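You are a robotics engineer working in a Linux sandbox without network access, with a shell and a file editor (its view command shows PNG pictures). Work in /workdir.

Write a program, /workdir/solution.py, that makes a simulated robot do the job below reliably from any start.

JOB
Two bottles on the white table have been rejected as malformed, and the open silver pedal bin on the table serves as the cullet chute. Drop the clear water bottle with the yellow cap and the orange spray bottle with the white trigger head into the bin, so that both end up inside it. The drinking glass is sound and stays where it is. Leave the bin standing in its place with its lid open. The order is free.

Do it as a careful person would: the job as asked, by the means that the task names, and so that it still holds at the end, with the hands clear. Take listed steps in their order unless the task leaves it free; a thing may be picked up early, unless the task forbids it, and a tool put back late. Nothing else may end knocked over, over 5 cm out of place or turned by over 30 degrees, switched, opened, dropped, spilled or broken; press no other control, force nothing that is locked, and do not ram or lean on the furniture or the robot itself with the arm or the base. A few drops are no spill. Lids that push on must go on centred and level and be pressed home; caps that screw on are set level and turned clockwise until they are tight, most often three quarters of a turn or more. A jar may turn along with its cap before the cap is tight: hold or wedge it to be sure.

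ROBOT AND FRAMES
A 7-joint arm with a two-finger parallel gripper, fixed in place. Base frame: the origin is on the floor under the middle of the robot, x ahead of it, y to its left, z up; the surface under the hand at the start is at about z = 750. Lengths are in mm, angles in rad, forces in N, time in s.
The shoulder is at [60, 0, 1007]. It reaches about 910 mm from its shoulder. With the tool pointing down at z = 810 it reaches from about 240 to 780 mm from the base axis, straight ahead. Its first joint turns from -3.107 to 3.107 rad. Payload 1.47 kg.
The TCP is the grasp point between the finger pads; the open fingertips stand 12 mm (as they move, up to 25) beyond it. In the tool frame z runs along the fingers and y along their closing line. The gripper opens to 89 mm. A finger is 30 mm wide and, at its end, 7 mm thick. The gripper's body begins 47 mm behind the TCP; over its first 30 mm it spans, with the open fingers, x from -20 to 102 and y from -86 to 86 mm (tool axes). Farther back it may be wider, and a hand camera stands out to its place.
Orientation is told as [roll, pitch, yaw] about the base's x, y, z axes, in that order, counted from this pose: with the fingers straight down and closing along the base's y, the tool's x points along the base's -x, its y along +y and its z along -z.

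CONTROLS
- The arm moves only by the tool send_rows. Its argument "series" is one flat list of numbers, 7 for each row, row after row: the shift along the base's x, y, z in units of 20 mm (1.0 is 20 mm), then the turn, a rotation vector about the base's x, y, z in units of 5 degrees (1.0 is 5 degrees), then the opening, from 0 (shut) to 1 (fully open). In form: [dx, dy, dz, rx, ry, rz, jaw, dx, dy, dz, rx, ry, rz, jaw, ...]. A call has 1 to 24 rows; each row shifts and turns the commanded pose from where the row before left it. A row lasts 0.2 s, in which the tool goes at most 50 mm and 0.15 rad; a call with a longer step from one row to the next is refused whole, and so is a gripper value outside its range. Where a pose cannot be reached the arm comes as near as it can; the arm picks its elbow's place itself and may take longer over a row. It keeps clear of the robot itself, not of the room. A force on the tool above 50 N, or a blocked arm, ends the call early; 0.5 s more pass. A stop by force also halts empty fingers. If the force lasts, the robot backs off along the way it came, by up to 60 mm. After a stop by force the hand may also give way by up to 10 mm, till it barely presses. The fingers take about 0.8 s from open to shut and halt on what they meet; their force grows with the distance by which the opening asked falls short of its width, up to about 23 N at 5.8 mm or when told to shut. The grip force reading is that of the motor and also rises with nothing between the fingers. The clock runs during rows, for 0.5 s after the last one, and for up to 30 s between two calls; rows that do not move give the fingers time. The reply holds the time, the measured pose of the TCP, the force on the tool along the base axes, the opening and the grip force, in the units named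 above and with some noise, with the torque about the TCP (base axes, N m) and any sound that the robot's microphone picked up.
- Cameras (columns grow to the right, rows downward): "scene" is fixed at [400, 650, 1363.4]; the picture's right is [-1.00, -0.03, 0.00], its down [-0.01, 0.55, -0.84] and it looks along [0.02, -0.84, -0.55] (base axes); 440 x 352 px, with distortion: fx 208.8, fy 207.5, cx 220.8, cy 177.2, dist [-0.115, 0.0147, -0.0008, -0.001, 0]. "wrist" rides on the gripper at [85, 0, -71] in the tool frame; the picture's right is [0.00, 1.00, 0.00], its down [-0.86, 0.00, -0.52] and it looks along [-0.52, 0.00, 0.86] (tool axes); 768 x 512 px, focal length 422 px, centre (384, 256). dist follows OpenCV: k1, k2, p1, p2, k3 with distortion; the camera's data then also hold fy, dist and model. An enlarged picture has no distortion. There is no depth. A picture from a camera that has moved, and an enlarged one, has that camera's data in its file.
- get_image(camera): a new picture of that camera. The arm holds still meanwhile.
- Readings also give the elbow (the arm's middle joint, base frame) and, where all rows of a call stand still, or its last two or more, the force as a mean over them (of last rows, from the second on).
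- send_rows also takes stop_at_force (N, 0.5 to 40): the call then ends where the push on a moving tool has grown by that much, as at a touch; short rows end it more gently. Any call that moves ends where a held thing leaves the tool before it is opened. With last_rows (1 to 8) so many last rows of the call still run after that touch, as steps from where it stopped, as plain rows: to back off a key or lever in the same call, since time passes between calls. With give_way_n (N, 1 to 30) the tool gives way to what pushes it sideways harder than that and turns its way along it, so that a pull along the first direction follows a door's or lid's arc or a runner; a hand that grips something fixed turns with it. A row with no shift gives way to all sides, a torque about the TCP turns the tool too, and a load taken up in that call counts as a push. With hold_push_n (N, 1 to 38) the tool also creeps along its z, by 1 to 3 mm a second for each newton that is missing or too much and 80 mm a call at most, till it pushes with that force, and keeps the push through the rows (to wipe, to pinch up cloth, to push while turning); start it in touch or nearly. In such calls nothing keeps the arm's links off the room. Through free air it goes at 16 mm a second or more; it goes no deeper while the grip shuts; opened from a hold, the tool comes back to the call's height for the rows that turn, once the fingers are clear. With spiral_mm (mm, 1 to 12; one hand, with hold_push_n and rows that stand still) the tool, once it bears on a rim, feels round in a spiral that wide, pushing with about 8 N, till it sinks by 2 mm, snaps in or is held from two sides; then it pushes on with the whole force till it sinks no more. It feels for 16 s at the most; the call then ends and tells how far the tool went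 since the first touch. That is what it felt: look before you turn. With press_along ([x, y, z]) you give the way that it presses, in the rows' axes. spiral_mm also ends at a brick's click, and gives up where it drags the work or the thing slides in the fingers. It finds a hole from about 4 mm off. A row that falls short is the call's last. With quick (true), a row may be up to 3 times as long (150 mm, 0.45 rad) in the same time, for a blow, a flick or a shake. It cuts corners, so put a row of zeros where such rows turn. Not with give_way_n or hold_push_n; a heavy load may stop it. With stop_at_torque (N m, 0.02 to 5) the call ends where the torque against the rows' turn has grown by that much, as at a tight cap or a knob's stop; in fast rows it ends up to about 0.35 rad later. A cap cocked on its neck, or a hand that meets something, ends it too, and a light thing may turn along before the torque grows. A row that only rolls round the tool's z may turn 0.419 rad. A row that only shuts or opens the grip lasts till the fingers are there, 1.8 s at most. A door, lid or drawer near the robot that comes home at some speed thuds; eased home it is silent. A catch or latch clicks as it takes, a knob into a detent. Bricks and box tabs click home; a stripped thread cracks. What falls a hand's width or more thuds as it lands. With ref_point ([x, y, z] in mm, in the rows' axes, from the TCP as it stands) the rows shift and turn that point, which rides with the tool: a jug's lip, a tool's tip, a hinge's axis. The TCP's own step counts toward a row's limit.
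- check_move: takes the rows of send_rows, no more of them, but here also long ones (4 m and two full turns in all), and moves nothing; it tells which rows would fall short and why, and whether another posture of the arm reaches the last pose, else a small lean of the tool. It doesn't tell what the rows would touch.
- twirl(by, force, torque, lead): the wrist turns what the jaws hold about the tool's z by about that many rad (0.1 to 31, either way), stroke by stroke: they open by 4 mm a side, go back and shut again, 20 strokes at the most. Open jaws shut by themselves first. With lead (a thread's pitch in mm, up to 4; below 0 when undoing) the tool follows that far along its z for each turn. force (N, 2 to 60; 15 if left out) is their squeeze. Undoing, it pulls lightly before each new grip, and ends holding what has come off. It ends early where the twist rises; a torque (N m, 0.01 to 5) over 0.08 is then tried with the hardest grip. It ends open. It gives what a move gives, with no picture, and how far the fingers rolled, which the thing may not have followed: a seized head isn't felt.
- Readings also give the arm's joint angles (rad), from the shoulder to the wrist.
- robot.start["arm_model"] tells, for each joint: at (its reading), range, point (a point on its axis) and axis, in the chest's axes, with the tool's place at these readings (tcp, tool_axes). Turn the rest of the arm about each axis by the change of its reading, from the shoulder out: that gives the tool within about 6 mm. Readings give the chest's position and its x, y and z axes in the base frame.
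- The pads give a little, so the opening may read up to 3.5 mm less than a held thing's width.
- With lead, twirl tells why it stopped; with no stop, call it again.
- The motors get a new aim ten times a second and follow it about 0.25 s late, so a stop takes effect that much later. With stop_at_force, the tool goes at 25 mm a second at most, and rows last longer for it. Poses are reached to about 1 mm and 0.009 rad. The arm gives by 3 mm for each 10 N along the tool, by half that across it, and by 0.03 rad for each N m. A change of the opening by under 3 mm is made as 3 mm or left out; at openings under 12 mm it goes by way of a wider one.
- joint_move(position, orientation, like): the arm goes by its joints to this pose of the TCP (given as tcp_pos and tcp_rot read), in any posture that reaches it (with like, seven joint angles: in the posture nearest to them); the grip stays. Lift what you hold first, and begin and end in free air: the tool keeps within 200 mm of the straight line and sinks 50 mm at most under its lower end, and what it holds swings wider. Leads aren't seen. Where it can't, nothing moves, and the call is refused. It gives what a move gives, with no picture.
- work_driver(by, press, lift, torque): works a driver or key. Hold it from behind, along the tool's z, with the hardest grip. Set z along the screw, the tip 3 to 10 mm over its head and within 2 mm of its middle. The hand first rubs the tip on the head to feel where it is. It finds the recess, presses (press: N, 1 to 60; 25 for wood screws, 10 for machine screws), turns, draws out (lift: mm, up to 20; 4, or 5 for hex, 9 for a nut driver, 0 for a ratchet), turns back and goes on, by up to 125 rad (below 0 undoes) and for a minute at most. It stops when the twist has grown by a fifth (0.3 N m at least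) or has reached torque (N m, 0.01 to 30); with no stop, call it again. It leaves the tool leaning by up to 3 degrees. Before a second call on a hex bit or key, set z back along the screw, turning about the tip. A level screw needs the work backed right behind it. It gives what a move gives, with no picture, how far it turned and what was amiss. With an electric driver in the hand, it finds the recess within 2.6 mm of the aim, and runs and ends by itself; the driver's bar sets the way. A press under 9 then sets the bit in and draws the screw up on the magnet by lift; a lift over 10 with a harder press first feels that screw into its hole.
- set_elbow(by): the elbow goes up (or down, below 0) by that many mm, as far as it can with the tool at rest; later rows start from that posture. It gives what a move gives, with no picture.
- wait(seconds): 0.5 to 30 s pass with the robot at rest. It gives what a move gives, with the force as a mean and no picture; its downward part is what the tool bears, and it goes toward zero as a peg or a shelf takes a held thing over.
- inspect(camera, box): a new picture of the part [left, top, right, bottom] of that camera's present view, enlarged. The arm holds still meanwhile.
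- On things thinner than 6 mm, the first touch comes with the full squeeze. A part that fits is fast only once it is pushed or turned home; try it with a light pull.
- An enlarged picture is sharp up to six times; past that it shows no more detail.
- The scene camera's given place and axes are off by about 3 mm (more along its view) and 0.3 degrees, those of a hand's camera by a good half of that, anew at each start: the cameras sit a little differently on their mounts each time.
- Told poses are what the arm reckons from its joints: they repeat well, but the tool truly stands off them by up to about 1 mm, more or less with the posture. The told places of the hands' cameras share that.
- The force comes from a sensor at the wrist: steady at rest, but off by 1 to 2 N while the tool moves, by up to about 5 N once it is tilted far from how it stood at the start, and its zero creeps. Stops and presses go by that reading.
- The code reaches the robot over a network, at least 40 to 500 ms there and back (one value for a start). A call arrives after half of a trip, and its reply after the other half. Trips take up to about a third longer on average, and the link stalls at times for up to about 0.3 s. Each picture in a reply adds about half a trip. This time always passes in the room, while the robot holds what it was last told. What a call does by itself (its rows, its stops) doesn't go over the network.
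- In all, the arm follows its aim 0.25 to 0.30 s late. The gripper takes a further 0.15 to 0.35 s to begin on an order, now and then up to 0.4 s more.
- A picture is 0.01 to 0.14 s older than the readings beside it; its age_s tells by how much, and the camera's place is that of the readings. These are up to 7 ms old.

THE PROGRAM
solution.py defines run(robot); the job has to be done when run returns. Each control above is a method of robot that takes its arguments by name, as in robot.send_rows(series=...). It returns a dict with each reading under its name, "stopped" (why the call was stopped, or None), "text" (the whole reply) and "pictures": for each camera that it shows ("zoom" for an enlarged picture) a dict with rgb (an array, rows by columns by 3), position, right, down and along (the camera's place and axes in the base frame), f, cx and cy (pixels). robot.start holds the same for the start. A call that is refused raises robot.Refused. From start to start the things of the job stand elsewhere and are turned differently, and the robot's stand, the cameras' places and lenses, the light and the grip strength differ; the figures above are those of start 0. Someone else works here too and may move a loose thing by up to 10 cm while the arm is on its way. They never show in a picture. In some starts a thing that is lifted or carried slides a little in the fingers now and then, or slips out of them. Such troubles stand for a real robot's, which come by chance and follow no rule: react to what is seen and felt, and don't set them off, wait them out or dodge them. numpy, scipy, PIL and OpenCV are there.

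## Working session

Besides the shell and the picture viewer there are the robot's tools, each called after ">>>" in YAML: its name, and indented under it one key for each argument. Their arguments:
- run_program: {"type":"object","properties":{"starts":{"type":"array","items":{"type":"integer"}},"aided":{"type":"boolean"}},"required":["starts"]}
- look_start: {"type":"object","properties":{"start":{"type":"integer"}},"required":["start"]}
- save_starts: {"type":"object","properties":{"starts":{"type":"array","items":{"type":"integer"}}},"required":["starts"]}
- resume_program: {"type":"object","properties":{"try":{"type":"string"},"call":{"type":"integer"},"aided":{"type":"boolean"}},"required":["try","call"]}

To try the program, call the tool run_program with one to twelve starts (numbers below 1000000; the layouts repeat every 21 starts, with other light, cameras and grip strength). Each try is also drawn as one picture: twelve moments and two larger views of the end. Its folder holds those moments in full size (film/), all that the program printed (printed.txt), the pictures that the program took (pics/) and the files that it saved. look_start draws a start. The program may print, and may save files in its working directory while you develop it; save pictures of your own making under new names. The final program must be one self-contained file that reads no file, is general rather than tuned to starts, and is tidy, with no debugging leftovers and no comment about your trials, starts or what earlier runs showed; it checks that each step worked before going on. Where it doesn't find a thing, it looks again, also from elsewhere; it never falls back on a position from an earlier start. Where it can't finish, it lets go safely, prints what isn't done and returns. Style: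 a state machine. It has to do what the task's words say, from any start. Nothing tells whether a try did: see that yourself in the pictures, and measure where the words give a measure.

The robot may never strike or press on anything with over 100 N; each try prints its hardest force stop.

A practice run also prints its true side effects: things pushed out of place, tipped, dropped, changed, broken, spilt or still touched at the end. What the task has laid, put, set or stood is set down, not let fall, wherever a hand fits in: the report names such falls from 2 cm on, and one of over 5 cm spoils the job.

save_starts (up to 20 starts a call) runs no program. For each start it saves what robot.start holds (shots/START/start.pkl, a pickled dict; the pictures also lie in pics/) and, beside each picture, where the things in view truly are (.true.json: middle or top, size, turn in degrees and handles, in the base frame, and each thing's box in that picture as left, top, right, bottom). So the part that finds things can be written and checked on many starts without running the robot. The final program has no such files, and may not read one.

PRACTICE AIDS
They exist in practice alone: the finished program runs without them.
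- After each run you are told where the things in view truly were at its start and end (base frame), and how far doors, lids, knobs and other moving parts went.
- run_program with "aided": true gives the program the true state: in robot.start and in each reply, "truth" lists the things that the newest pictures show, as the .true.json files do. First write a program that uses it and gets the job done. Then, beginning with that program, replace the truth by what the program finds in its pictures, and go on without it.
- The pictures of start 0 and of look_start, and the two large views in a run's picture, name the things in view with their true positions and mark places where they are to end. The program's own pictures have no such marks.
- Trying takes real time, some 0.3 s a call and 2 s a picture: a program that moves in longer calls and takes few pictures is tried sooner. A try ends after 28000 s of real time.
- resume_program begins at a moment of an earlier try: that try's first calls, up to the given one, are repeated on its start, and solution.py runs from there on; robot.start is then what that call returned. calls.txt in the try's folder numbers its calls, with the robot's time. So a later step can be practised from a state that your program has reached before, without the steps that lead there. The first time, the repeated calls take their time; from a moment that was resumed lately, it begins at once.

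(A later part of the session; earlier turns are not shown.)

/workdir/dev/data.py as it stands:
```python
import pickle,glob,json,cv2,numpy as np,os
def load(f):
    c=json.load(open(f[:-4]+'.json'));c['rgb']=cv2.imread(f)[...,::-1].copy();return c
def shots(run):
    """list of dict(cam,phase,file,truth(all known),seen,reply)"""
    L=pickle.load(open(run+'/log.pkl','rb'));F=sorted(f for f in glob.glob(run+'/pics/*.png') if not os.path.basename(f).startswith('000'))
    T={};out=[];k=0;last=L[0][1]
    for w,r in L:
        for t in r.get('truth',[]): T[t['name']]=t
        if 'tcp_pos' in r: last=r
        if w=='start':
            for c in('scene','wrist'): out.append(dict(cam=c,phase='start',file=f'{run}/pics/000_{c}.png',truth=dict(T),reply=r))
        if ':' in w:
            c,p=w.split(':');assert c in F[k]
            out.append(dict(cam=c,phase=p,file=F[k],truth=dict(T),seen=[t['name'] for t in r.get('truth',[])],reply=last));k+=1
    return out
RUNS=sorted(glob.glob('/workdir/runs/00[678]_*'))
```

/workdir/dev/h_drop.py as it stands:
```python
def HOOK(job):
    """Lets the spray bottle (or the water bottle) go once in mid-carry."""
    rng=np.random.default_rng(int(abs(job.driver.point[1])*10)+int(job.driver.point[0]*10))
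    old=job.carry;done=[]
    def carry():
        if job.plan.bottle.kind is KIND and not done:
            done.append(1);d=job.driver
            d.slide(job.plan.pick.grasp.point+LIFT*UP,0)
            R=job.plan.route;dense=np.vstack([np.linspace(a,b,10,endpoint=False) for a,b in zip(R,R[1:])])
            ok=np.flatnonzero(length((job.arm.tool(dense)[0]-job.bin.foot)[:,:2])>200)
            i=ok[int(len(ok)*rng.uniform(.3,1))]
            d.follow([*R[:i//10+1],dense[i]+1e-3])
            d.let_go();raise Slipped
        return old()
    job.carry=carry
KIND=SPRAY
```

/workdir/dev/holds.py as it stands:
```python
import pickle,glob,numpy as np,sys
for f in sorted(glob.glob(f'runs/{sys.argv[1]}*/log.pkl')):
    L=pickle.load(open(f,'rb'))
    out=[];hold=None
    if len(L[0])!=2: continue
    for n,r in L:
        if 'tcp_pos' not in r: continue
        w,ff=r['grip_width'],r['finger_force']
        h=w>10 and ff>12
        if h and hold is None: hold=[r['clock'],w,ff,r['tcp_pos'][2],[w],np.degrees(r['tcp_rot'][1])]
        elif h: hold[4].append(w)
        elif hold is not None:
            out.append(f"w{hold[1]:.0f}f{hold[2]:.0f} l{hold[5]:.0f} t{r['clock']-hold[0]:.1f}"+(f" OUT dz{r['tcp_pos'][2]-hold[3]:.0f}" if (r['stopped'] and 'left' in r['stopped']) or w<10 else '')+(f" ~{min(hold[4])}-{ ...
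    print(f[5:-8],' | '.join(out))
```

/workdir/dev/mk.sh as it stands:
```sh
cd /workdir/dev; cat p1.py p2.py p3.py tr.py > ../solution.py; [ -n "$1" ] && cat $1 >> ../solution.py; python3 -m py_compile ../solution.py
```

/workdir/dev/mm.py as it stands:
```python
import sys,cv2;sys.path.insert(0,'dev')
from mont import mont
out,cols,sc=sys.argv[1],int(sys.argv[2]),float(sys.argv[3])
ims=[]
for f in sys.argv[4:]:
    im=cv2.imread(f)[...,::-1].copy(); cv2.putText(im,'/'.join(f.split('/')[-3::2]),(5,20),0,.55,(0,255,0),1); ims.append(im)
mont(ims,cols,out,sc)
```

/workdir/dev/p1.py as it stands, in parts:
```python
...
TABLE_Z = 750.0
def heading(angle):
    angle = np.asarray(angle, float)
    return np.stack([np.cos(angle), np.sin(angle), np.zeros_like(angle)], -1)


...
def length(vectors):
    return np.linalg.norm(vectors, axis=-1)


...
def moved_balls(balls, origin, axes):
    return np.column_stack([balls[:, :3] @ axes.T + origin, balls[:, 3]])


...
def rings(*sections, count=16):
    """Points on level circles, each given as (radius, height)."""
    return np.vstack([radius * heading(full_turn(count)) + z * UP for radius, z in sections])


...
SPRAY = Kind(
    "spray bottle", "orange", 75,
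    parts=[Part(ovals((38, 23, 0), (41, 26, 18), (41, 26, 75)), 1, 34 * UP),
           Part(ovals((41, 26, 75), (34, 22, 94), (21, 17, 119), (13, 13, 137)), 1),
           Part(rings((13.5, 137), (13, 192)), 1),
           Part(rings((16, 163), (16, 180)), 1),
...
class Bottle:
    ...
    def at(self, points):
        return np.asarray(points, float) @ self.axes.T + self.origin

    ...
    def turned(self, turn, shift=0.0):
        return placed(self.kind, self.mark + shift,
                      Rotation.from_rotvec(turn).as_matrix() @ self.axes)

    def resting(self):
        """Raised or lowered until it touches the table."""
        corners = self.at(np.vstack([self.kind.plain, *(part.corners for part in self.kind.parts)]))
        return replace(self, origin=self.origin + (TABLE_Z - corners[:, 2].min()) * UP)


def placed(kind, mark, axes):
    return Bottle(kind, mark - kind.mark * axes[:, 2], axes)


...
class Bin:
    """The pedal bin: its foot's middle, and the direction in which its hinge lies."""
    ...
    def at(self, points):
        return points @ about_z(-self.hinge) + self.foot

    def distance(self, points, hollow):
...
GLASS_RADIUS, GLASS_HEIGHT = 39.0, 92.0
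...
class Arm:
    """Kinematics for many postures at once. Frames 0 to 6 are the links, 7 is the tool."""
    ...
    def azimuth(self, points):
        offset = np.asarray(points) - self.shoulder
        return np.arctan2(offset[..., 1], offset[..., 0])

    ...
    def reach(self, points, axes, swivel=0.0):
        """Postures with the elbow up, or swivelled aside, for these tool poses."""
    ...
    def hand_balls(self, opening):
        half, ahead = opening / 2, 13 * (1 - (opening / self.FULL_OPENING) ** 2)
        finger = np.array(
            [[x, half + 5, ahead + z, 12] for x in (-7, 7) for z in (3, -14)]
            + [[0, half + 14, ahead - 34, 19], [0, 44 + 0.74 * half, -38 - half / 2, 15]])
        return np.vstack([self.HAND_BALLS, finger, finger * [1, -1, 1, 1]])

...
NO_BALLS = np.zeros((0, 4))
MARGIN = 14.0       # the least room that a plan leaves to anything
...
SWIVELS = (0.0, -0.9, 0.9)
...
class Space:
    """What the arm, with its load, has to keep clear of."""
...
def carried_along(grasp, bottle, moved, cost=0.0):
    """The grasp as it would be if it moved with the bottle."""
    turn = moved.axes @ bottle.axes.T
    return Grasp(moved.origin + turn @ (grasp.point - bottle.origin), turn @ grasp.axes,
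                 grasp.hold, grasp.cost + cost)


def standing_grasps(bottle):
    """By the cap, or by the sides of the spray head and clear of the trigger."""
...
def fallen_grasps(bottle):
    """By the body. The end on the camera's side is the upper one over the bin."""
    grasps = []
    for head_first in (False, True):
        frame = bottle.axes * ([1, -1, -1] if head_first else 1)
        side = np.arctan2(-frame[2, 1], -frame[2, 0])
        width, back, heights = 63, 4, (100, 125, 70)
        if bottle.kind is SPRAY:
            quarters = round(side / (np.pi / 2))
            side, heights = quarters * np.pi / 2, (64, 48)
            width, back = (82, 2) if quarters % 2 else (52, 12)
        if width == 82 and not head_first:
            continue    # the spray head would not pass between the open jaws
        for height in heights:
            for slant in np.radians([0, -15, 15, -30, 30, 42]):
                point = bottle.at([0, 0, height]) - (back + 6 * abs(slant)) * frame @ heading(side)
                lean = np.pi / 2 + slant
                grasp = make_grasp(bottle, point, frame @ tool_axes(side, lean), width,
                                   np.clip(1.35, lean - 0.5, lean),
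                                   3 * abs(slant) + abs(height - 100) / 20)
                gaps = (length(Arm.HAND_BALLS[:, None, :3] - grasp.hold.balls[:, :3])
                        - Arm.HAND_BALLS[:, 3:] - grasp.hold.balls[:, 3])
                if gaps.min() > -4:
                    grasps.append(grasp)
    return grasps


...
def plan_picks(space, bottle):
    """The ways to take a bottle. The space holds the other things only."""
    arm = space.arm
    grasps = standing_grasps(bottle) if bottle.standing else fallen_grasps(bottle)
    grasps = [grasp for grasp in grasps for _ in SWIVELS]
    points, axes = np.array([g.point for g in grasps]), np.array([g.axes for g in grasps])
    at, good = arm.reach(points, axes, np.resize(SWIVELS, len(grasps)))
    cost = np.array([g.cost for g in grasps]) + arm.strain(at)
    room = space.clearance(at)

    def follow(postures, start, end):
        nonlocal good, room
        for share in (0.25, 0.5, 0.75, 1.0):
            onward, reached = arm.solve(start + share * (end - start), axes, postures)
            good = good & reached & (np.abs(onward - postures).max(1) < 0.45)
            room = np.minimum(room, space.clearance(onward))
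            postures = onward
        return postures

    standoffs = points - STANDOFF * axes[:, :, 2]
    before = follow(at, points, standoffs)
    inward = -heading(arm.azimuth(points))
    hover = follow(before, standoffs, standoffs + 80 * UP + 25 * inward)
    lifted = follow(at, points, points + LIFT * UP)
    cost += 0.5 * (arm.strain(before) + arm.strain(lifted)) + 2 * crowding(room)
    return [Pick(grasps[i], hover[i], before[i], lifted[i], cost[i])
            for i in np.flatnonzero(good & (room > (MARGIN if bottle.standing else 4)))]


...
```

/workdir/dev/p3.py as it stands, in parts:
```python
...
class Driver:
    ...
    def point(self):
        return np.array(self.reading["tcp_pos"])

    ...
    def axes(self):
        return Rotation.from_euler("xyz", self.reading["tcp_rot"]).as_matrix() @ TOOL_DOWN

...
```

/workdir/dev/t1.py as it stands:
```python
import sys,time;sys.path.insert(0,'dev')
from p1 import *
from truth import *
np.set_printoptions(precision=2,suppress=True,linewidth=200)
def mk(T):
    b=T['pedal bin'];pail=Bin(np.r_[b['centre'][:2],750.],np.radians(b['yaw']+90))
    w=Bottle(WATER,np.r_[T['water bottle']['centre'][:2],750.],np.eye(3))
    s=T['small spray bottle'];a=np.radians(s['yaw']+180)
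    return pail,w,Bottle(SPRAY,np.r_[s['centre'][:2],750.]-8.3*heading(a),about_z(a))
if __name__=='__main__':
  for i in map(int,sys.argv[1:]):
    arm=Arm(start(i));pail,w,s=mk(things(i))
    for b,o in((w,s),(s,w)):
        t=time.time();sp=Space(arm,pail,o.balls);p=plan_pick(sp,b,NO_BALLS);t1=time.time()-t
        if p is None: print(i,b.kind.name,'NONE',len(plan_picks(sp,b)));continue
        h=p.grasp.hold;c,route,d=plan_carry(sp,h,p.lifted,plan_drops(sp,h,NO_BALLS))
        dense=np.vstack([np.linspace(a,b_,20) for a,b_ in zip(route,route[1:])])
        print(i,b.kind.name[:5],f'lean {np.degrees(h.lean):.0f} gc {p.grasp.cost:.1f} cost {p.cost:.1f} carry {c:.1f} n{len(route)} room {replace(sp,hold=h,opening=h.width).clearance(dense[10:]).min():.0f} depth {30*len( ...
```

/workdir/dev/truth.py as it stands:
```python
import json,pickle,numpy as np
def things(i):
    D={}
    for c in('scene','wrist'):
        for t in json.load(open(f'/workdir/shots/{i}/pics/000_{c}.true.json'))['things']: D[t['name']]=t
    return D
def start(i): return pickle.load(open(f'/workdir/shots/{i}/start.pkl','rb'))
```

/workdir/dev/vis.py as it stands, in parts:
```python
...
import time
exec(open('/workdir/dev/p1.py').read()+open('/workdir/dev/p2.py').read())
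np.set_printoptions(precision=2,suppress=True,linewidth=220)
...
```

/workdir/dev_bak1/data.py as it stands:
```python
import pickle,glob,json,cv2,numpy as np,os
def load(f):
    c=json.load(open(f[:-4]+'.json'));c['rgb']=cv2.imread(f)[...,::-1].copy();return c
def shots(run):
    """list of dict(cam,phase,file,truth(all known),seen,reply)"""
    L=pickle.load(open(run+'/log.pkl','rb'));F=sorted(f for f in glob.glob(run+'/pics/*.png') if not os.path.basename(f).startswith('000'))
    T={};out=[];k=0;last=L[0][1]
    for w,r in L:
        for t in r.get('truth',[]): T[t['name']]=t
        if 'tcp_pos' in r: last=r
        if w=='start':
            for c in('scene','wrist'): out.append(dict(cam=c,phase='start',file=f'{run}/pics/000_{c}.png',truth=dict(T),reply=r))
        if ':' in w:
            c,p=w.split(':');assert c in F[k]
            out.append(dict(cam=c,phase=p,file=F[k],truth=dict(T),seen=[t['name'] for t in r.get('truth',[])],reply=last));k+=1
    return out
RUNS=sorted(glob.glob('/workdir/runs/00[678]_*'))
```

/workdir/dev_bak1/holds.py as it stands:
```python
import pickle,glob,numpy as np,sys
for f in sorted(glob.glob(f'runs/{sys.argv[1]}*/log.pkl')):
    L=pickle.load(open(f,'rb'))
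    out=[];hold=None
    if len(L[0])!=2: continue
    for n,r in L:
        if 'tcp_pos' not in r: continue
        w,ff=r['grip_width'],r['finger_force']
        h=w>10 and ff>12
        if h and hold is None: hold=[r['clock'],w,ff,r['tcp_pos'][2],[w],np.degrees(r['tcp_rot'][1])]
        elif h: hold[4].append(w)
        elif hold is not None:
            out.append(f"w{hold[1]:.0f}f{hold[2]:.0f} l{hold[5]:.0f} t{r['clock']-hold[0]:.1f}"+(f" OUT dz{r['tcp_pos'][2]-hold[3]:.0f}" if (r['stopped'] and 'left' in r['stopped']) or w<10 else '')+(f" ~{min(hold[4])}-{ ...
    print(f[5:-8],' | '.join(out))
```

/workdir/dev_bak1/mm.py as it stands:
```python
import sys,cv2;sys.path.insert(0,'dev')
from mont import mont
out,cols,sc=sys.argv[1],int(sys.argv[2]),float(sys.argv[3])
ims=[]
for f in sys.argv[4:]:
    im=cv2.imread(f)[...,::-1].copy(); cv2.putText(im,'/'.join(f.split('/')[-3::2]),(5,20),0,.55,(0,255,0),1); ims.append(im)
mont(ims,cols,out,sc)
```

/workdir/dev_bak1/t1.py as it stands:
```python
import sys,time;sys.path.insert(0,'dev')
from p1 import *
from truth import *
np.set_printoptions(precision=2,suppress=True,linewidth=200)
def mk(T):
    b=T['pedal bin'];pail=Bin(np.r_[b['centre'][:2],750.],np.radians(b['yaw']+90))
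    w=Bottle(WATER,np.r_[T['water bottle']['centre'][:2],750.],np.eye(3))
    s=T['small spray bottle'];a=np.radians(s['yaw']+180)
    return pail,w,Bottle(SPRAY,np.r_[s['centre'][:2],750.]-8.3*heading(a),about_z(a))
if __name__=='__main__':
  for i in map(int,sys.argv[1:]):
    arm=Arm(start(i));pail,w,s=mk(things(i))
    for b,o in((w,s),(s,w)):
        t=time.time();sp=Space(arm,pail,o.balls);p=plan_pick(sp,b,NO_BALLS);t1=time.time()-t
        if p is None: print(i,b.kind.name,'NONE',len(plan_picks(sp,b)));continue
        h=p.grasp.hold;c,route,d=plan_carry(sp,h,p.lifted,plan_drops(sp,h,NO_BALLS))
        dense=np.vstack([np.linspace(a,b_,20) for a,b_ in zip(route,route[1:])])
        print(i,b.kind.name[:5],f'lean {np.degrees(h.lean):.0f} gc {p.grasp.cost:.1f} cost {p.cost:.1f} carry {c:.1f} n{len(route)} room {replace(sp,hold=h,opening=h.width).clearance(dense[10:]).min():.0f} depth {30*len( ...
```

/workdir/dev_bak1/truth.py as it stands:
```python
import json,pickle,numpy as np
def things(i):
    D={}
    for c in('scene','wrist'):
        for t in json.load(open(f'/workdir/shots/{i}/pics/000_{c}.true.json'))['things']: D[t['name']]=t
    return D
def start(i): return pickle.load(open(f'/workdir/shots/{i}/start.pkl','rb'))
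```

```bash
cd /workdir; python3 dev/holds.py 015; for s in 21 26 27 28; do echo == $s; grep -E "^(survey)" runs/015_start$s/notes.txt | sed 's/array//g;s/np.float[0-9]*//g;s/ bottle//g;s/  */ /g' | grep -v water | cut -c60-220; done; python3 - <<'E'
import sys;sys.path.insert(0,'dev')
from data import *
fs=[s['file'] for s in shots('runs/015_start27') if s['phase']=='survey'][-6:]
import os;os.system('python3 dev/mm.py dev/a.png 3 0.6 '+' '.join(fs))
E
```

```text
015_start21 w31f21 l15 t24.2 | w31f21 l15 t18.8 | w24f21 l30 t1.5 OUT dz91 | w24f21 l45 t1.3 OUT dz91 | w24f21 l30 t1.5 OUT dz94 | w24f21 l60 t1.3 OUT dz88 | w24f21 l30 t19.7 | w24f21 l45 t17.6
015_start24 w31f28 l30 t27.5 | w31f28 l30 t21.4 | w24f28 l45 t27.0
015_start26 w31f28 l45 t22.8 | w31f28 l45 t22.6 | w24f28 l15 t1.3 OUT dz95 | w24f28 l30 t1.5 OUT dz111 | w24f28 l15 t3.3 OUT dz274 | w80f28 l-9 t14.2
015_start27 w31f28 l30 t23.9 | w31f28 l30 t20.2 | w24f28 l60 t29.4 OUT dz338
015_start28 w30f28 l30 t22.7 | w31f28 l30 t15.9 | w24f28 l45 t1.6 OUT dz105 | w24f28 l60 t21.5 | w24f28 l72 t16.6
015_start30 w31f21 l30 t29.0 | w31f21 l30 t24.7 | w24f21 l45 t35.8 | w24f21 l30 t19.5
015_start31 w31f28 l30 t15.7 | w24f28 l45 t22.1
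015_start32 w31f24 l45 t32.0 | w31f24 l45 t21.8 | w24f24 l60 t27.3
== 21
0.8, -173.8, 750. ]), 184, [('spray', ([470.9, 375.2, 862. ]), ([90., 90., 0.]))], ([560., 555.])) {'b': ([0.89], 3.51), 'g': (2.0103)}
.9, -174. , 750. ]), 184, [('spray', ([472.5, 372.1, 862. ]), ([90., 90., 0.]))], ([560., 555.])) {'b': ([0.89], 3.37), 'g': (2.154497)}
.6, -172.8, 750. ]), 184, [('spray', ([478.7, 370.3, 862. ]), ([90., 90., 0.]))], ([560., 555.])) {'b': ([0.9], 3.51), 'g': (2.0619185)}
.6, -173.7, 750. ]), 184, [('spray', ([477.9, 370.6, 862. ]), ([90., 90., 0.]))], ([560., 555.])) {'b': ([0.9], 3.55), 'g': (2.090874)}
.6, -173.2, 750. ]), 184, [('spray', ([481.9, 366.9, 862. ]), ([90., 90., 0.]))], ([560., 555.])) {'b': ([0.89], 3.67), 'g': (2.1181698)}
1.1, -173.5, 750. ]), 184, [('spray', ([493.7, 364. , 862. ]), ([90., 90., 0.]))], ([560., 555.])) {'b': ([0.9], 3.72), 'g': (2.11499)}
== 26
2.5, -120.7, 750. ]), 176, [('spray', ([498.5, 362. , 862. ]), ([90., 90., 0.]))], ([650. , 442.5])) {'b': ([0.86], 3.67), 'g': (2.472639)}
.5, -122.2, 750. ]), 176, [('spray', ([506.7, 364.6, 862. ]), ([90., 90., 0.]))], ([650. , 442.5])) {'b': ([0.85], 3.68), 'g': (2.4746156)}
.1, -122.2, 750. ]), 176, [('spray', ([513.4, 367.5, 862. ]), ([90., 90., 0.]))], ([650. , 442.5])) {'b': ([0.84], 3.68), 'g': (2.4798503)}
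2.7, -120.9, 750. ]), 176, [('spray', ([425.2, 446. , 775.1]), ([ 91.5, 173.8, 96. ]))], ([650. , 442.5])) {'b': ([0.37, 0.86], 5.54), 'g': (2.7866824)}
== 27
.9, 71. , 750. ]), -11, [('spray', ([522.9, 296. , 862. ]), ([90., 90., 0.]))], ([590., 545.])) {'b': ([0.87], 2.97), 'g': (1.5635707)}
.7, 70.8, 750. ]), -11, [('spray', ([700.6, 476. , 772.6]), ([90. , 5.2, 95.2]))], ([590. , 547.5])) {'b': ([0.35, 0.81], 4.51), 'g': (2.7413921)}
== 28
4, -37.7, 750. ]), 186, [('spray', ([496.9, 367.3, 862. ]), ([90., 90., 0.]))], ([562.5, 497.5])) {'b': ([0.82], 3.86), 'g': (2.4239807)}
 , -37.9, 750. ]), 186, [('spray', ([496.9, 365.1, 862. ]), ([90., 90., 0.]))], ([562.5, 497.5])) {'b': ([0.81], 3.87), 'g': (2.5403247)}
.8, -37.7, 750. ]), 186, [('spray', ([494. , 363.1, 862. ]), ([90., 90., 0.]))], ([562.5, 497.5])) {'b': ([0.82], 3.86), 'g': (2.4492948)}
```

View /workdir/dev/a.png

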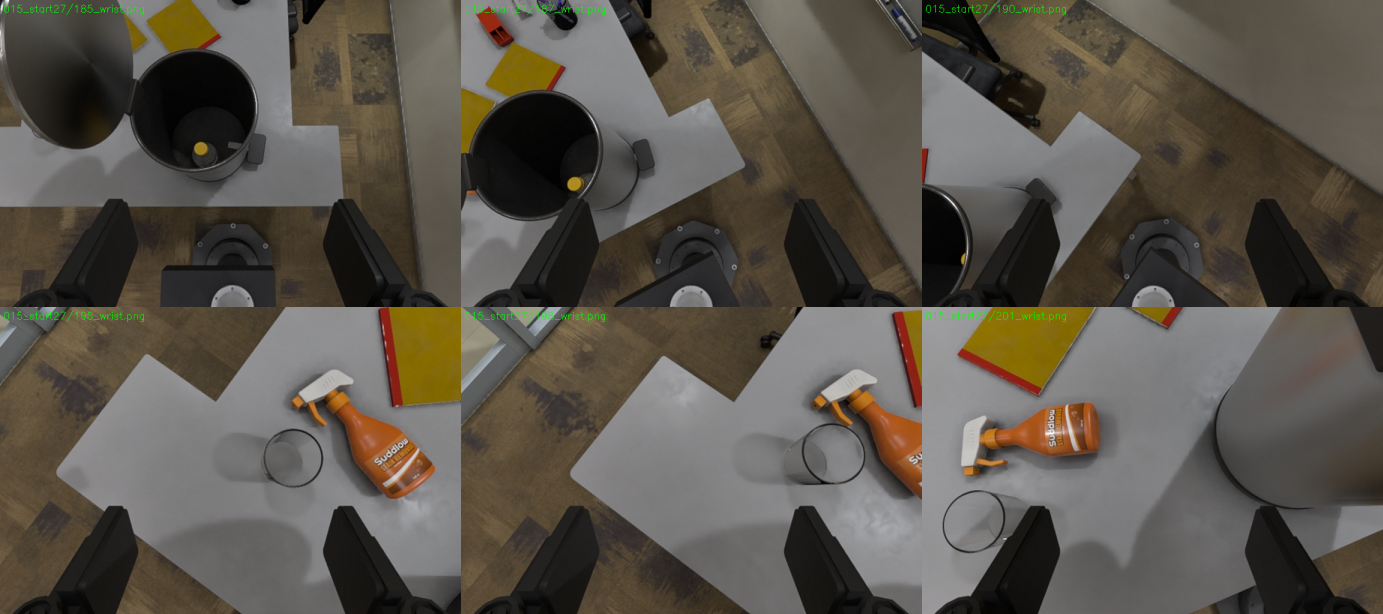

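```bash
cd /workdir; python3 - <<'E'
import glob,re,pickle
G={}
for f in sorted(glob.glob('runs/00[678]*/log.pkl')):
    s=int(re.search(r'start(\d+)',f)[1])
    for w,r in pickle.load(open(f,'rb')):
        for t in r.get('truth',[]):
            if 'glass' in t['name']: G[s%21]=t['centre'][:2]
for f in sorted(glob.glob('runs/01*/notes.txt')):
    s=int(re.search(r'start(\d+)',f)[1]);l=[l for l in open(f) if l.startswith('survey')][0]
    m=re.search(r'\], array\(\[([^\]]*)\]\)\) \{',l)
    if m: G.setdefault(s%21,list(eval(m[1])))
print(dict(sorted(G.items())));pickle.dump(G,open('dev/glass.pkl','wb'))
E
cat > dev/t4.py <<'E'
import sys,time,pickle;sys.path.insert(0,'dev')
from t1 import *
G=pickle.load(open('dev/glass.pkl','rb'))
def cases(layouts,n):
  for i in layouts:
    rng=np.random.default_rng(i);arm=Arm(start(i));pail,w,s=mk(things(i))
    c=np.r_[G[i],842.]+rings(*[(GLASS_RADIUS-13,-z) for z in(12,42,72)],count=8);glass=np.column_stack([c,np.full(len(c),20)])
    edge=min(pail.foot[0]-170,w.origin[0]-90,s.origin[0]-90);k=0
    while k<n:
        p=s.origin+rng.uniform(0,.6)*(pail.foot-s.origin);a=rng.uniform(0,7);p=p+rng.uniform(60,240)*heading(a)
        roll=rng.choice([90,270,90,270,90,270,180]);tilt=95 if roll!=180 else 90
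        b=placed(SPRAY,p,Rotation.from_euler('zyz',[roll,tilt,np.degrees(a)+rng.normal()*50],degrees=True).as_matrix()).resting()
        B=b.balls
        if p[0]<edge or (pail.distance(B[:,:3],False)-B[:,3]).min()<-4 or (length(B[:,None,:3]-glass[:,:3])-B[:,3:]-20).min()<-8: continue
        k+=1;yield i,Space(arm,pail,glass,floor=TABLE_Z),b,roll
if __name__=='__main__':
  ok=n=0
  for i,sp,b,roll in cases([i for i in sorted(G) if i%2==int(sys.argv[1])],14):
    P=plan_picks(sp,b);n+=1;ok+=bool(P)
    if not P:
        m=b.at([0,0,56]);r=length((m-sp.arm.shoulder)[:2]);ang=np.degrees(np.arctan2(b.axes[1,2],b.axes[0,2])-sp.arm.azimuth(m))
        far=Bin(np.array([3000,0,750.]),0)
        print(i,roll,f'r {r:.0f} ang {(ang+180)%360-180:.0f} bin {length((m-sp.bin.foot)[:2]):.0f} glass {length(m[:2]-G[i]):.0f}','ok w/o glass' if plan_picks(replace(sp,things=NO_BALLS),b) else 'ok w/o bin' if plan_picks(replace(sp,bin=far,things=NO_BALLS),b) else 'reach')
  print(ok,n)
E
(python3 dev/t4.py 0 >/tmp/a & python3 dev/t4.py 1 >/tmp/b; wait); cat /tmp/a /tmp/b
```

```text
{0: [560.0, 547.5], 2: [647.5, 715.0], 3: [852.5, -65.0], 4: [960.0, -27.5], 5: [650.0, 445.0], 6: [590.0, 555.0], 7: [567.5, 497.5], 8: [697.5, 550.0], 9: [600.0, 655.0], 10: [702.5, 452.5], 11: [602.5, 325.0], 12: [650.0, 415.0], 13: [650.0, 607.5], 14: [580.0, 545.0], 15: [647.5, 587.5], 16: [550.0, 145.0], 17: [697.5, 540.0], 19: [807.5, -317.5]}
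0 90 r 369 ang -159 bin 228 glass 512 ok w/o bin
4 90 r 791 ang -118 bin 553 glass 110 reach
4 90 r 822 ang 60 bin 807 glass 368 reach
6 90 r 620 ang 49 bin 217 glass 274 ok w/o bin
6 90 r 641 ang -34 bin 196 glass 321 ok w/o bin
6 90 r 710 ang -15 bin 259 glass 306 ok w/o bin
6 270 r 689 ang -39 bin 205 glass 387 ok w/o bin
6 90 r 765 ang 29 bin 342 glass 238 ok w/o bin
6 270 r 656 ang 16 bin 256 glass 244 ok w/o bin
8 90 r 781 ang -125 bin 717 glass 86 ok w/o glass
8 90 r 773 ang 105 bin 770 glass 182 reach
10 270 r 578 ang -41 bin 173 glass 365 ok w/o bin
10 270 r 692 ang -0 bin 352 glass 193 reach
14 270 r 681 ang 1 bin 384 glass 212 reach
14 90 r 838 ang 59 bin 613 glass 95 reach
16 270 r 340 ang -167 bin 248 glass 232 ok w/o bin
16 270 r 267 ang 106 bin 403 glass 249 reach
16 180 r 470 ang 47 bin 467 glass 70 ok w/o glass
108 126
3 90 r 760 ang -125 bin 364 glass 225 ok w/o bin
3 90 r 630 ang 23 bin 284 glass 263 ok w/o bin
5 270 r 467 ang -20 bin 221 glass 378 ok w/o bin
7 270 r 680 ang -37 bin 265 glass 363 ok w/o bin
7 270 r 632 ang 33 bin 235 glass 347 ok w/o bin
7 90 r 506 ang 147 bin 233 glass 307 ok w/o bin
9 270 r 674 ang -52 bin 261 glass 463 ok w/o bin
9 270 r 681 ang 18 bin 258 glass 477 ok w/o bin
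11 180 r 550 ang 65 bin 689 glass 85 ok w/o glass
13 180 r 648 ang 31 bin 220 glass 406 ok w/o bin
13 270 r 474 ang -166 bin 189 glass 432 ok w/o bin
13 90 r 603 ang 21 bin 255 glass 335 ok w/o bin
13 270 r 701 ang 4 bin 324 glass 290 ok w/o bin
15 270 r 626 ang -34 bin 233 glass 365 ok w/o bin
15 270 r 715 ang -90 bin 395 glass 203 reach
15 180 r 805 ang 72 bin 442 glass 216 reach
15 270 r 723 ang 93 bin 540 glass 117 reach
15 90 r 681 ang 44 bin 273 glass 348 ok w/o bin
17 90 r 721 ang 64 bin 334 glass 327 ok w/o bin
17 270 r 820 ang -25 bin 461 glass 239 reach
17 270 r 815 ang 25 bin 511 glass 129 reach
17 270 r 784 ang -100 bin 464 glass 172 reach
19 90 r 728 ang 26 bin 313 glass 253 ok w/o bin
19 90 r 749 ang -93 bin 416 glass 146 reach
19 90 r 763 ang 58 bin 648 glass 151 reach
19 270 r 719 ang 1 bin 351 glass 211 reach
19 270 r 740 ang 60 bin 318 glass 251 ok w/o bin
99 126
```

```bash
cd /workdir; python3 - <<'E'
import sys;sys.path.insert(0,'dev')
from t4 import *
for roll in(90,180):
    b=placed(SPRAY,np.array([600,0,780.]),Rotation.from_euler('zyz',[roll,95 if roll==90 else 90,0],degrees=True).as_matrix()).resting()
    for g in fallen_grasps(b):
        hb=moved_balls(Arm(start(0)).hand_balls(89),g.point,g.axes)
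        print(roll,(g.point-b.origin)@b.axes,'lean out',np.degrees(np.arcsin(g.axes[0,2])).round(),'cam',np.sign(g.axes[0,0]),'z',g.point[2].round(),'low',(hb[:,2]-hb[:,3]).min().round(),round(g.cost,1))
E
```

```text
90 [-0.  2. 64.] lean out -5.0 cam -1.0 z 779.0 low 763.0 1.8
90 [-0.    3.57 64.  ] lean out 10.0 cam -1.0 z 780.0 low 764.0 2.6
90 [-0.    3.57 64.  ] lean out -20.0 cam -1.0 z 780.0 low 763.0 2.6
90 [-0.    5.14 64.  ] lean out 25.0 cam -1.0 z 782.0 low 764.0 3.4
90 [-0.    5.14 64.  ] lean out -35.0 cam -1.0 z 782.0 low 764.0 3.4
90 [-0.   6.4 64. ] lean out -47.0 cam -1.0 z 783.0 low 764.0 4.0
90 [-0.  2. 48.] lean out -5.0 cam -1.0 z 780.0 low 765.0 2.6
90 [-0.    3.57 48.  ] lean out 10.0 cam -1.0 z 782.0 low 766.0 3.4
90 [-0.    3.57 48.  ] lean out -20.0 cam -1.0 z 782.0 low 765.0 3.4
90 [-0.    5.14 48.  ] lean out 25.0 cam -1.0 z 783.0 low 766.0 4.2
90 [-0.    5.14 48.  ] lean out -35.0 cam -1.0 z 783.0 low 765.0 4.2
90 [-0.   6.4 48. ] lean out -47.0 cam -1.0 z 785.0 low 765.0 4.8
180 [12.  0. 64.] lean out 0.0 cam 1.0 z 803.0 low 788.0 1.8
180 [13.57  0.   64.  ] lean out 15.0 cam 1.0 z 805.0 low 788.0 2.6
180 [15.14  0.   64.  ] lean out 30.0 cam 1.0 z 806.0 low 788.0 3.4
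180 [16.4  0.  64. ] lean out 42.0 cam 1.0 z 807.0 low 788.0 4.0
180 [12.  0. 48.] lean out 0.0 cam 1.0 z 803.0 low 788.0 2.6
180 [13.57  0.   48.  ] lean out 15.0 cam 1.0 z 805.0 low 788.0 3.4
180 [15.14  0.   48.  ] lean out 30.0 cam 1.0 z 806.0 low 788.0 4.2
180 [16.4  0.  48. ] lean out 42.0 cam 1.0 z 807.0 low 788.0 4.8
180 [12.  0. 64.] lean out 0.0 cam -1.0 z 803.0 low 788.0 1.8
180 [13.57  0.   64.  ] lean out 15.0 cam -1.0 z 805.0 low 788.0 2.6
180 [13.57  0.   64.  ] lean out -15.0 cam -1.0 z 805.0 low 788.0 2.6
180 [15.14  0.   64.  ] lean out 30.0 cam -1.0 z 806.0 low 788.0 3.4
180 [15.14  0.   64.  ] lean out -30.0 cam -1.0 z 806.0 low 788.0 3.4
180 [12.  0. 48.] lean out 0.0 cam -1.0 z 803.0 low 788.0 2.6
180 [13.57  0.   48.  ] lean out 15.0 cam -1.0 z 805.0 low 788.0 3.4
180 [13.57  0.   48.  ] lean out -15.0 cam -1.0 z 805.0 low 788.0 3.4
180 [15.14  0.   48.  ] lean out 30.0 cam -1.0 z 806.0 low 788.0 4.2
180 [15.14  0.   48.  ] lean out -30.0 cam -1.0 z 806.0 low 788.0 4.2
```

```bash
cd /workdir; python3 - <<'E'
p=open('dev/p1.py').read()
p=p.replace("np.radians([0, -15, 15, -30, 30, 42])","np.radians([0, -15, 15, -30, 30, -43, 43])")
p=p.replace("""                if gaps.min() > -4:
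                    grasps.append(grasp)
    return grasps""","""                if gaps.min() > -4:
                    grasps.append(grasp)
    return [carried_along(grasp, bottle, bottle.turned(roll * bottle.axes[:, 2]), 6 * abs(roll))
            for grasp in grasps for roll in (0, -0.14, 0.14, -0.28, 0.28)]""")
open('dev/p1.py','w').write(p)
E
(python3 dev/t4.py 0 >/tmp/a & python3 dev/t4.py 1 >/tmp/b; wait); tail -qn1 /tmp/a /tmp/b; cat /tmp/a /tmp/b | awk '{print $NF}' | sort | uniq -c
cp dev/p1.py /tmp/p1_keep.py
sed -i 's/^SWIVELS = .*/SWIVELS = (0.0, -0.9, 0.9, -1.6, 1.6)/' dev/p1.py
(python3 dev/t4.py 0 >/tmp/a & python3 dev/t4.py 1 >/tmp/b; wait); tail -qn1 /tmp/a /tmp/b; cat /tmp/a /tmp/b | awk '{print $NF}' | sort | uniq -c
sed -i 's/(MARGIN if bottle.standing else 4)/(MARGIN if bottle.standing else -3)/' dev/p1.py
(python3 dev/t4.py 0 >/tmp/a & python3 dev/t4.py 1 >/tmp/b; wait); cat /tmp/a /tmp/b
cp /tmp/p1_keep.py dev/p1.py
```

```text
113 126
113 126
      2 126
     17 bin
      3 glass
      6 reach
114 126
117 126
      2 126
     12 bin
      3 glass
      6 reach
6 90 r 641 ang -34 bin 196 glass 321 ok w/o bin
6 90 r 710 ang -15 bin 259 glass 306 ok w/o bin
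6 270 r 689 ang -39 bin 205 glass 387 ok w/o bin
6 90 r 765 ang 29 bin 342 glass 238 ok w/o bin
8 90 r 781 ang -125 bin 717 glass 86 ok w/o glass
10 270 r 578 ang -41 bin 173 glass 365 ok w/o bin
14 90 r 838 ang 59 bin 613 glass 95 reach
16 180 r 470 ang 47 bin 467 glass 70 ok w/o glass
118 126
5 270 r 467 ang -20 bin 221 glass 378 ok w/o bin
9 270 r 681 ang 18 bin 258 glass 477 ok w/o bin
11 180 r 550 ang 65 bin 689 glass 85 ok w/o glass
13 180 r 648 ang 31 bin 220 glass 406 ok w/o bin
15 180 r 805 ang 72 bin 442 glass 216 reach
17 270 r 784 ang -100 bin 464 glass 172 ok w/o bin
120 126
```

```bash
cd /workdir; python3 - <<'E'
p=open('dev/p1.py').read()
p=p.replace("""    grasps = standing_grasps(bottle) if bottle.standing else fallen_grasps(bottle)
    grasps = [grasp for grasp in grasps for _ in SWIVELS]
""","""    if bottle.standing:
        grasps, swivels, margin = standing_grasps(bottle), SWIVELS, MARGIN
    else:
        grasps, swivels, margin = fallen_grasps(bottle), (*SWIVELS, -1.6, 1.6), 4.0
    grasps = [grasp for grasp in grasps for _ in swivels]
""")
p=p.replace("at, good = arm.reach(points, axes, np.resize(SWIVELS, len(grasps)))","at, good = arm.reach(points, axes, np.resize(swivels, len(grasps)))")
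p=p.replace("(room > (MARGIN if bottle.standing else 4))","(room > margin)")
open('dev/p1.py','w').write(p)
E
sed -i 's/rng.uniform(.3,1)/rng.uniform(.2,.7)/' dev/h_drop.py; bash dev/mk.sh h_drop.py
```

```text
(no output)
```

>>> run_program:
  starts: [10,15,9,33,34,35,36,37,38,39,41,46]

```text
start 10: the program ran to its end; ended at 201 s after 106 calls; force stops 0; side effects: none; picture: runs/016_start10/film.png
truly, at the start (base frame, mm): water bottle middle [464.0, 198.0, 856.0], turned -55.0 degrees; pedal bin middle [582.0, -72.0, 922.0], turned -74.0 degrees; small spray bottle middle [492.0, 429.0, 862.0], turned 153.0 degrees; lid middle [464.0, 198.0, 960.0], turned -55.0 degrees
truly, at the end (base frame, mm): water bottle middle [524.0, -34.0, 880.0], turned -65.0 degrees; pedal bin middle [582.0, -72.0, 922.0], turned -74.0 degrees; small spray bottle middle [585.0, -72.0, 834.0], turned 176.0 degrees; pedal bin lid middle [724.0, -31.0, 1224.0], turned to 94.0 degrees (shut 0.0, open 94.0)
truly, parts that move: pedal bin lid turns from 0 (shut) to 94 (open) degrees: 94 at the start, 94 to 94 on the way, 94 at the end; pedal turns from 0 (shut) to 6 (open) degrees: -0 at the start, -0 to -0 on the way, -0 at the end; small spray bottle trigger turns from 0 (shut) to 20 (open) degrees: -0 at the start, -0 to -0 on the way, -0 at the end
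Setback with the spray bottle: it slipped out of the fingers.
Done: both bottles are in the bin.

start 15: the program ran to its end; ended at 197 s after 131 calls; force stops 0; side effects: none; picture: runs/016_start15/film.png
truly, at the start (base frame, mm): water bottle middle [515.0, 271.0, 856.0], turned 94.0 degrees; pedal bin middle [571.0, 1.0, 922.0], turned 70.0 degrees; small spray bottle middle [561.0, 482.0, 862.0], turned 154.0 degrees; pedal bin lid middle [432.0, 51.0, 1224.0], turned to 94.0 degrees (shut 0.0, open 94.0)
truly, at the end (base frame, mm): water bottle middle [560.0, 6.0, 805.0], turned 142.0 degrees; pedal bin middle [571.0, 1.0, 922.0], turned 70.0 degrees; small spray bottle middle [566.0, -1.0, 852.0], turned 30.0 degrees; pedal bin lid middle [432.0, 51.0, 1224.0], turned to 94.0 degrees (shut 0.0, open 94.0)
truly, parts that move: pedal bin lid turns from 0 (shut) to 94 (open) degrees: 94 at the start, 94 to 94 on the way, 94 at the end; small spray bottle trigger turns from 0 (shut) to 20 (open) degrees: -0 at the start, -0 to -0 on the way, -0 at the end; pedal turns from 0 (shut) to 6 (open) degrees: -0 at the start, -0 to -0 on the way, -0 at the end; left notepad cover turns from 0 (shut) to 182 (open) degrees: -0 at the start, -0 to -0 on the way, -0 at the end; right notepad cover turns from 0 (shut) to 182 (open) degrees: -0 at the start, -0 to -0 on the way, -0 at the end
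Setback with the spray bottle: it slipped out of the fingers.
Done: both bottles are in the bin.

start 9: the program ran to its end; ended at 256 s after 146 calls; force stops 0; side effects: none; picture: runs/016_start9/film.png
truly, at the start (base frame, mm): water bottle middle [401.0, 676.0, 856.0], turned -109.0 degrees; pedal bin middle [555.0, -12.0, 922.0], turned 23.0 degrees; small spray bottle middle [442.0, 567.0, 862.0], turned 151.0 degrees; pedal bin lid middle [498.0, 124.0, 1224.0], turned to 94.0 degrees (shut 0.0, open 94.0)
truly, at the end (base frame, mm): water bottle middle [510.0, -50.0, 880.0], turned 174.0 degrees; pedal bin middle [555.0, -11.0, 922.0], turned 23.0 degrees; small spray bottle middle [560.0, 32.0, 887.0], turned 140.0 degrees; pedal bin lid middle [497.0, 125.0, 1224.0], turned to 94.0 degrees (shut 0.0, open 94.0)
truly, parts that move: pedal bin lid turns from 0 (shut) to 94 (open) degrees: 94 at the start, 94 to 94 on the way, 94 at the end; pedal turns from 0 (shut) to 6 (open) degrees: -0 at the start, -0 to -0 on the way, -0 at the end; left notepad cover turns from 0 (shut) to 182 (open) degrees: -0 at the start, -0 to -0 on the way, -0 at the end; right notepad cover turns from 0 (shut) to 182 (open) degrees: -0 at the start, -0 to -0 on the way, -0 at the end; small spray bottle trigger turns from 0 (shut) to 20 (open) degrees: -0 at the start, -0 to -0 on the way, -0 at the end
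Setback with the spray bottle: it slipped out of the fingers.
Blocked in SURVEY: there is no free way
Done: both bottles are in the bin.

start 33: the program ran to its end; ended at 205 s after 114 calls; force stops 0; side effects: none; picture: runs/016_start33/film.png
truly, at the start (base frame, mm): water bottle middle [476.0, 82.0, 856.0], turned 25.0 degrees; pedal bin middle [489.0, -215.0, 922.0], turned -79.0 degrees; small spray bottle middle [429.0, 452.0, 862.0], turned 164.0 degrees; lid middle [476.0, 82.0, 960.0], turned 25.0 degrees
truly, at the end (base frame, mm): water bottle middle [493.0, -268.0, 863.0], turned 79.0 degrees; pedal bin middle [489.0, -215.0, 922.0], turned -78.0 degrees; small spray bottle middle [492.0, -211.0, 824.0], turned 78.0 degrees; pedal bin lid middle [634.0, -185.0, 1224.0], turned to 94.0 degrees (shut 0.0, open 94.0)
truly, parts that move: pedal bin lid turns from 0 (shut) to 94 (open) degrees: 94 at the start, 94 to 94 on the way, 94 at the end; pedal turns from 0 (shut) to 6 (open) degrees: -0 at the start, -0 to 0.1 on the way, -0 at the end; small spray bottle trigger turns from 0 (shut) to 20 (open) degrees: -0 at the start, -0 to -0 on the way, -0 at the end
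Setback with the spray bottle: it slipped out of the fingers.
Done: both bottles are in the bin.

start 34: the program ran to its end; ended at 192 s after 111 calls; force stops 0; side effects: none; picture: runs/016_start34/film.png
truly, at the start (base frame, mm): water bottle middle [557.0, 553.0, 856.0], turned 172.0 degrees; pedal bin middle [541.0, 28.0, 922.0], turned -40.0 degrees; small spray bottle middle [442.0, 539.0, 862.0], turned 135.0 degrees; pedal bin lid middle [637.0, 141.0, 1224.0], turned to 94.0 degrees (shut 0.0, open 94.0)
truly, at the end (base frame, mm): water bottle middle [524.0, 94.0, 880.0], turned 135.0 degrees; pedal bin middle [541.0, 27.0, 922.0], turned -40.0 degrees; small spray bottle middle [541.0, 32.0, 825.0], turned -86.0 degrees; pedal bin lid middle [637.0, 140.0, 1224.0], turned to 94.0 degrees (shut 0.0, open 94.0)
truly, parts that move: pedal bin lid turns from 0 (shut) to 94 (open) degrees: 94 at the start, 94 to 94 on the way, 94 at the end; small spray bottle trigger turns from 0 (shut) to 20 (open) degrees: -0 at the start, -0 to -0 on the way, -0 at the end; left notepad cover turns from 0 (shut) to 182 (open) degrees: -0 at the start, -0 to -0 on the way, -0 at the end; pedal turns from 0 (shut) to 6 (open) degrees: -0 at the start, -0 to -0 on the way, -0 at the end
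Setback with the spray bottle: it slipped out of the fingers.
Done: both bottles are in the bin.

start 35: the program ran to its end; ended at 206 s after 120 calls; force stops 0; side effects: none; picture: runs/016_start35/film.png
truly, at the start (base frame, mm): water bottle middle [432.0, 253.0, 856.0], turned 80.0 degrees; pedal bin middle [546.0, -26.0, 922.0], turned -64.0 degrees; small spray bottle middle [539.0, 387.0, 862.0], turned 36.0 degrees; pedal bin lid middle [679.0, 38.0, 1224.0], turned to 94.0 degrees (shut 0.0, open 94.0)
truly, at the end (base frame, mm): water bottle middle [560.0, -74.0, 862.0], turned 105.0 degrees; pedal bin middle [549.0, -24.0, 922.0], turned -66.0 degrees; small spray bottle middle [552.0, -15.0, 826.0], turned 92.0 degrees; pedal bin lid middle [684.0, 36.0, 1224.0], turned to 94.0 degrees (shut 0.0, open 94.0)
truly, parts that move: pedal bin lid turns from 0 (shut) to 94 (open) degrees: 94 at the start, 94 to 94 on the way, 94 at the end; small spray bottle trigger turns from 0 (shut) to 20 (open) degrees: -0 at the start, -0 to -0 on the way, -0 at the end; pedal turns from 0 (shut) to 6 (open) degrees: -0 at the start, -0 to -0 on the way, -0 at the end; left notepad cover turns from 0 (shut) to 182 (open) degrees: -0 at the start, -0 to -0 on the way, -0 at the end; right notepad cover turns from 0 (shut) to 182 (open) degrees: -0 at the start, -0 to -0 on the way, -0 at the end
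Setback with the spray bottle: it slipped out of the fingers.
Done: both bottles are in the bin.

start 36: the program ran to its end; ended at 169 s after 116 calls; force stops 0; side effects: none; picture: runs/016_start36/film.png
truly, at the start (base frame, mm): water bottle middle [515.0, 271.0, 856.0], turned 94.0 degrees; pedal bin middle [571.0, 1.0, 922.0], turned 70.0 degrees; small spray bottle middle [561.0, 482.0, 862.0], turned 154.0 degrees; pedal bin lid middle [432.0, 51.0, 1224.0], turned to 94.0 degrees (shut 0.0, open 94.0)
truly, at the end (base frame, mm): water bottle middle [544.0, 24.0, 871.0], turned 163.0 degrees; pedal bin middle [571.0, 1.0, 922.0], turned 70.0 degrees; small spray bottle middle [644.0, -20.0, 886.0], turned -136.0 degrees; pedal bin lid middle [432.0, 51.0, 1224.0], turned to 94.0 degrees (shut 0.0, open 94.0)
truly, parts that move: pedal bin lid turns from 0 (shut) to 94 (open) degrees: 94 at the start, 94 to 94 on the way, 94 at the end; small spray bottle trigger turns from 0 (shut) to 20 (open) degrees: -0 at the start, -0 to -0 on the way, -0 at the end; left notepad cover turns from 0 (shut) to 182 (open) degrees: -0 at the start, -0 to -0 on the way, -0 at the end; pedal turns from 0 (shut) to 6 (open) degrees: -0 at the start, -0 to -0 on the way, -0 at the end; right notepad cover turns from 0 (shut) to 182 (open) degrees: -0 at the start, -0 to -0 on the way, -0 at the end
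Setback with the spray bottle: it slipped out of the fingers.
Done: both bottles are in the bin.

start 37: the program ran to its end; ended at 396 s after 261 calls; force stops 0; side effects: none; picture: runs/016_start37/film.png
truly, at the start (base frame, mm): water bottle middle [439.0, -7.0, 856.0], turned 86.0 degrees; pedal bin middle [420.0, -277.0, 922.0], turned 11.0 degrees; small spray bottle middle [365.0, 265.0, 862.0], turned 168.0 degrees; pedal bin lid middle [392.0, -132.0, 1224.0], turned to 94.0 degrees (shut 0.0, open 94.0); lid middle [439.0, -7.0, 960.0], turned 86.0 degrees; small spray bottle trigger middle [395.0, 259.0, 930.0], turned to -0.0 degrees (shut 0.0, open 20.0)
truly, at the end (base frame, mm): water bottle middle [374.0, -315.0, 880.0], turned 116.0 degrees; pedal bin middle [420.0, -277.0, 922.0], turned 11.0 degrees; small spray bottle middle [488.0, -260.0, 887.0], turned 162.0 degrees; pedal bin lid middle [393.0, -132.0, 1224.0], turned to 94.0 degrees (shut 0.0, open 94.0)
truly, parts that move: pedal bin lid turns from 0 (shut) to 94 (open) degrees: 94 at the start, 94 to 94 on the way, 94 at the end; small spray bottle trigger turns from 0 (shut) to 20 (open) degrees: -0 at the start, -0 to -0 on the way, -0 at the end; left notepad cover turns from 0 (shut) to 182 (open) degrees: -0 at the start, -0 to -0 on the way, -0 at the end; pedal turns from 0 (shut) to 6 (open) degrees: -0 at the start, -0 to -0 on the way, -0 at the end
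Setback with the spray bottle: it slipped out of the fingers.
Setback with the spray bottle: it slipped out of the fingers.
Done: both bottles are in the bin.

start 38: the program ran to its end; ended at 333 s after 192 calls; force stops 0; side effects: tumbler was pushed out of place; picture: runs/016_start38/film.png
truly, at the start (base frame, mm): water bottle middle [500.0, 184.0, 856.0], turned 84.0 degrees; pedal bin middle [524.0, -31.0, 922.0], turned 169.0 degrees; small spray bottle middle [671.0, 421.0, 862.0], turned -170.0 degrees; lid middle [500.0, 184.0, 960.0], turned 84.0 degrees
truly, at the end (base frame, mm): water bottle middle [508.0, -43.0, 806.0], turned 37.0 degrees; pedal bin middle [524.0, -31.0, 922.0], turned 169.0 degrees; small spray bottle middle [552.0, -11.0, 938.0], turned 56.0 degrees; pedal bin lid middle [496.0, -176.0, 1224.0], turned to 94.0 degrees (shut 0.0, open 94.0)
truly, parts that move: pedal bin lid turns from 0 (shut) to 94 (open) degrees: 94 at the start, 94 to 94 on the way, 94 at the end; pedal turns from 0 (shut) to 6 (open) degrees: -0 at the start, -0 to -0 on the way, -0 at the end; left notepad cover turns from 0 (shut) to 182 (open) degrees: -0 at the start, -0 to -0 on the way, -0 at the end; right notepad cover turns from 0 (shut) to 182 (open) degrees: -0 at the start, -0 to -0 on the way, -0 at the end; small spray bottle trigger turns from 0 (shut) to 20 (open) degrees: -0 at the start, -0 to -0 on the way, -0 at the end
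Setback with the spray bottle: it slipped out of the fingers.
Setback with the spray bottle: it slipped out of the fingers.
Setback with the spray bottle: it slipped out of the fingers.
Done: both bottles are in the bin.

start 39: the program ran to its end; ended at 175 s after 122 calls; force stops 0; side effects: spray on the floor; picture: runs/016_start39/film.png
truly, at the start (base frame, mm): water bottle middle [242.0, 390.0, 856.0], turned -98.0 degrees; pedal bin middle [625.0, 30.0, 922.0], turned 120.0 degrees; small spray bottle middle [412.0, 251.0, 862.0], turned 123.0 degrees; pedal bin lid middle [497.0, -45.0, 1224.0], turned to 94.0 degrees (shut 0.0, open 94.0); small spray bottle trigger middle [429.0, 225.0, 930.0], turned to -0.0 degrees (shut 0.0, open 20.0)
truly, at the end (base frame, mm): pedal bin middle [625.0, 30.0, 922.0], turned 120.0 degrees; small spray bottle middle [324.0, -20.0, 22.0], turned 14.0 degrees
truly, parts that move: pedal bin lid turns from 0 (shut) to 94 (open) degrees: 94 at the start, 94 to 94 on the way, 94 at the end; small spray bottle trigger turns from 0 (shut) to 20 (open) degrees: -0 at the start, -0 to -0 on the way, -0 at the end; pedal turns from 0 (shut) to 6 (open) degrees: -0 at the start, -0 to -0 on the way, -0 at the end
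Setback with the spray bottle: it slipped out of the fingers.
Not done: the spray bottle was not seen inside the bin; it slipped out of the fingers.

start 41: the program ran to its end; ended at 209 s after 114 calls; force stops 0; side effects: none; picture: runs/016_start41/film.png
truly, at the start (base frame, mm): water bottle middle [468.0, 451.0, 856.0], turned -140.0 degrees; pedal bin middle [554.0, 135.0, 922.0], turned 27.0 degrees; small spray bottle middle [349.0, 472.0, 862.0], turned 160.0 degrees; pedal bin lid middle [486.0, 266.0, 1224.0], turned to 94.0 degrees (shut 0.0, open 94.0)
truly, at the end (base frame, mm): water bottle middle [539.0, 72.0, 880.0], turned -177.0 degrees; pedal bin middle [554.0, 135.0, 922.0], turned 27.0 degrees; small spray bottle middle [506.0, 187.0, 886.0], turned -159.0 degrees; pedal bin lid middle [486.0, 266.0, 1224.0], turned to 94.0 degrees (shut 0.0, open 94.0)
truly, parts that move: pedal bin lid turns from 0 (shut) to 94 (open) degrees: 94 at the start, 94 to 94 on the way, 94 at the end; small spray bottle trigger turns from 0 (shut) to 20 (open) degrees: -0 at the start, -0 to -0 on the way, -0 at the end; pedal turns from 0 (shut) to 6 (open) degrees: -0 at the start, -0 to -0 on the way, -0 at the end
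Setback with the spray bottle: it slipped out of the fingers.
Done: both bottles are in the bin.

start 46: the program ran to its end; ended at 261 s after 165 calls; force stops 0; side effects: none; picture: runs/016_start46/film.png
truly, at the start (base frame, mm): water bottle middle [779.0, 53.0, 856.0], turned -125.0 degrees; pedal bin middle [470.0, -414.0, 922.0], turned -128.0 degrees; small spray bottle middle [866.0, 157.0, 862.0], turned -177.0 degrees
truly, at the end (base frame, mm): water bottle middle [451.0, -423.0, 806.0], turned 26.0 degrees; pedal bin middle [471.0, -413.0, 922.0], turned -128.0 degrees; small spray bottle middle [537.0, -368.0, 886.0], turned 106.0 degrees
truly, parts that move: small spray bottle trigger turns from 0 (shut) to 20 (open) degrees: -0 at the start, -0 to -0 on the way, -0 at the end; pedal bin lid turns from 0 (shut) to 94 (open) degrees: 94 at the start, 94 to 94 on the way, 94 at the end; pedal turns from 0 (shut) to 6 (open) degrees: -0 at the start, -0 to -0 on the way, -0 at the end
Setback with the spray bottle: it slipped out of the fingers.
Setback with the spray bottle: it slipped out of the fingers.
Setback with the spray bottle: it slipped out of the fingers.
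Done: both bottles are in the bin.
```

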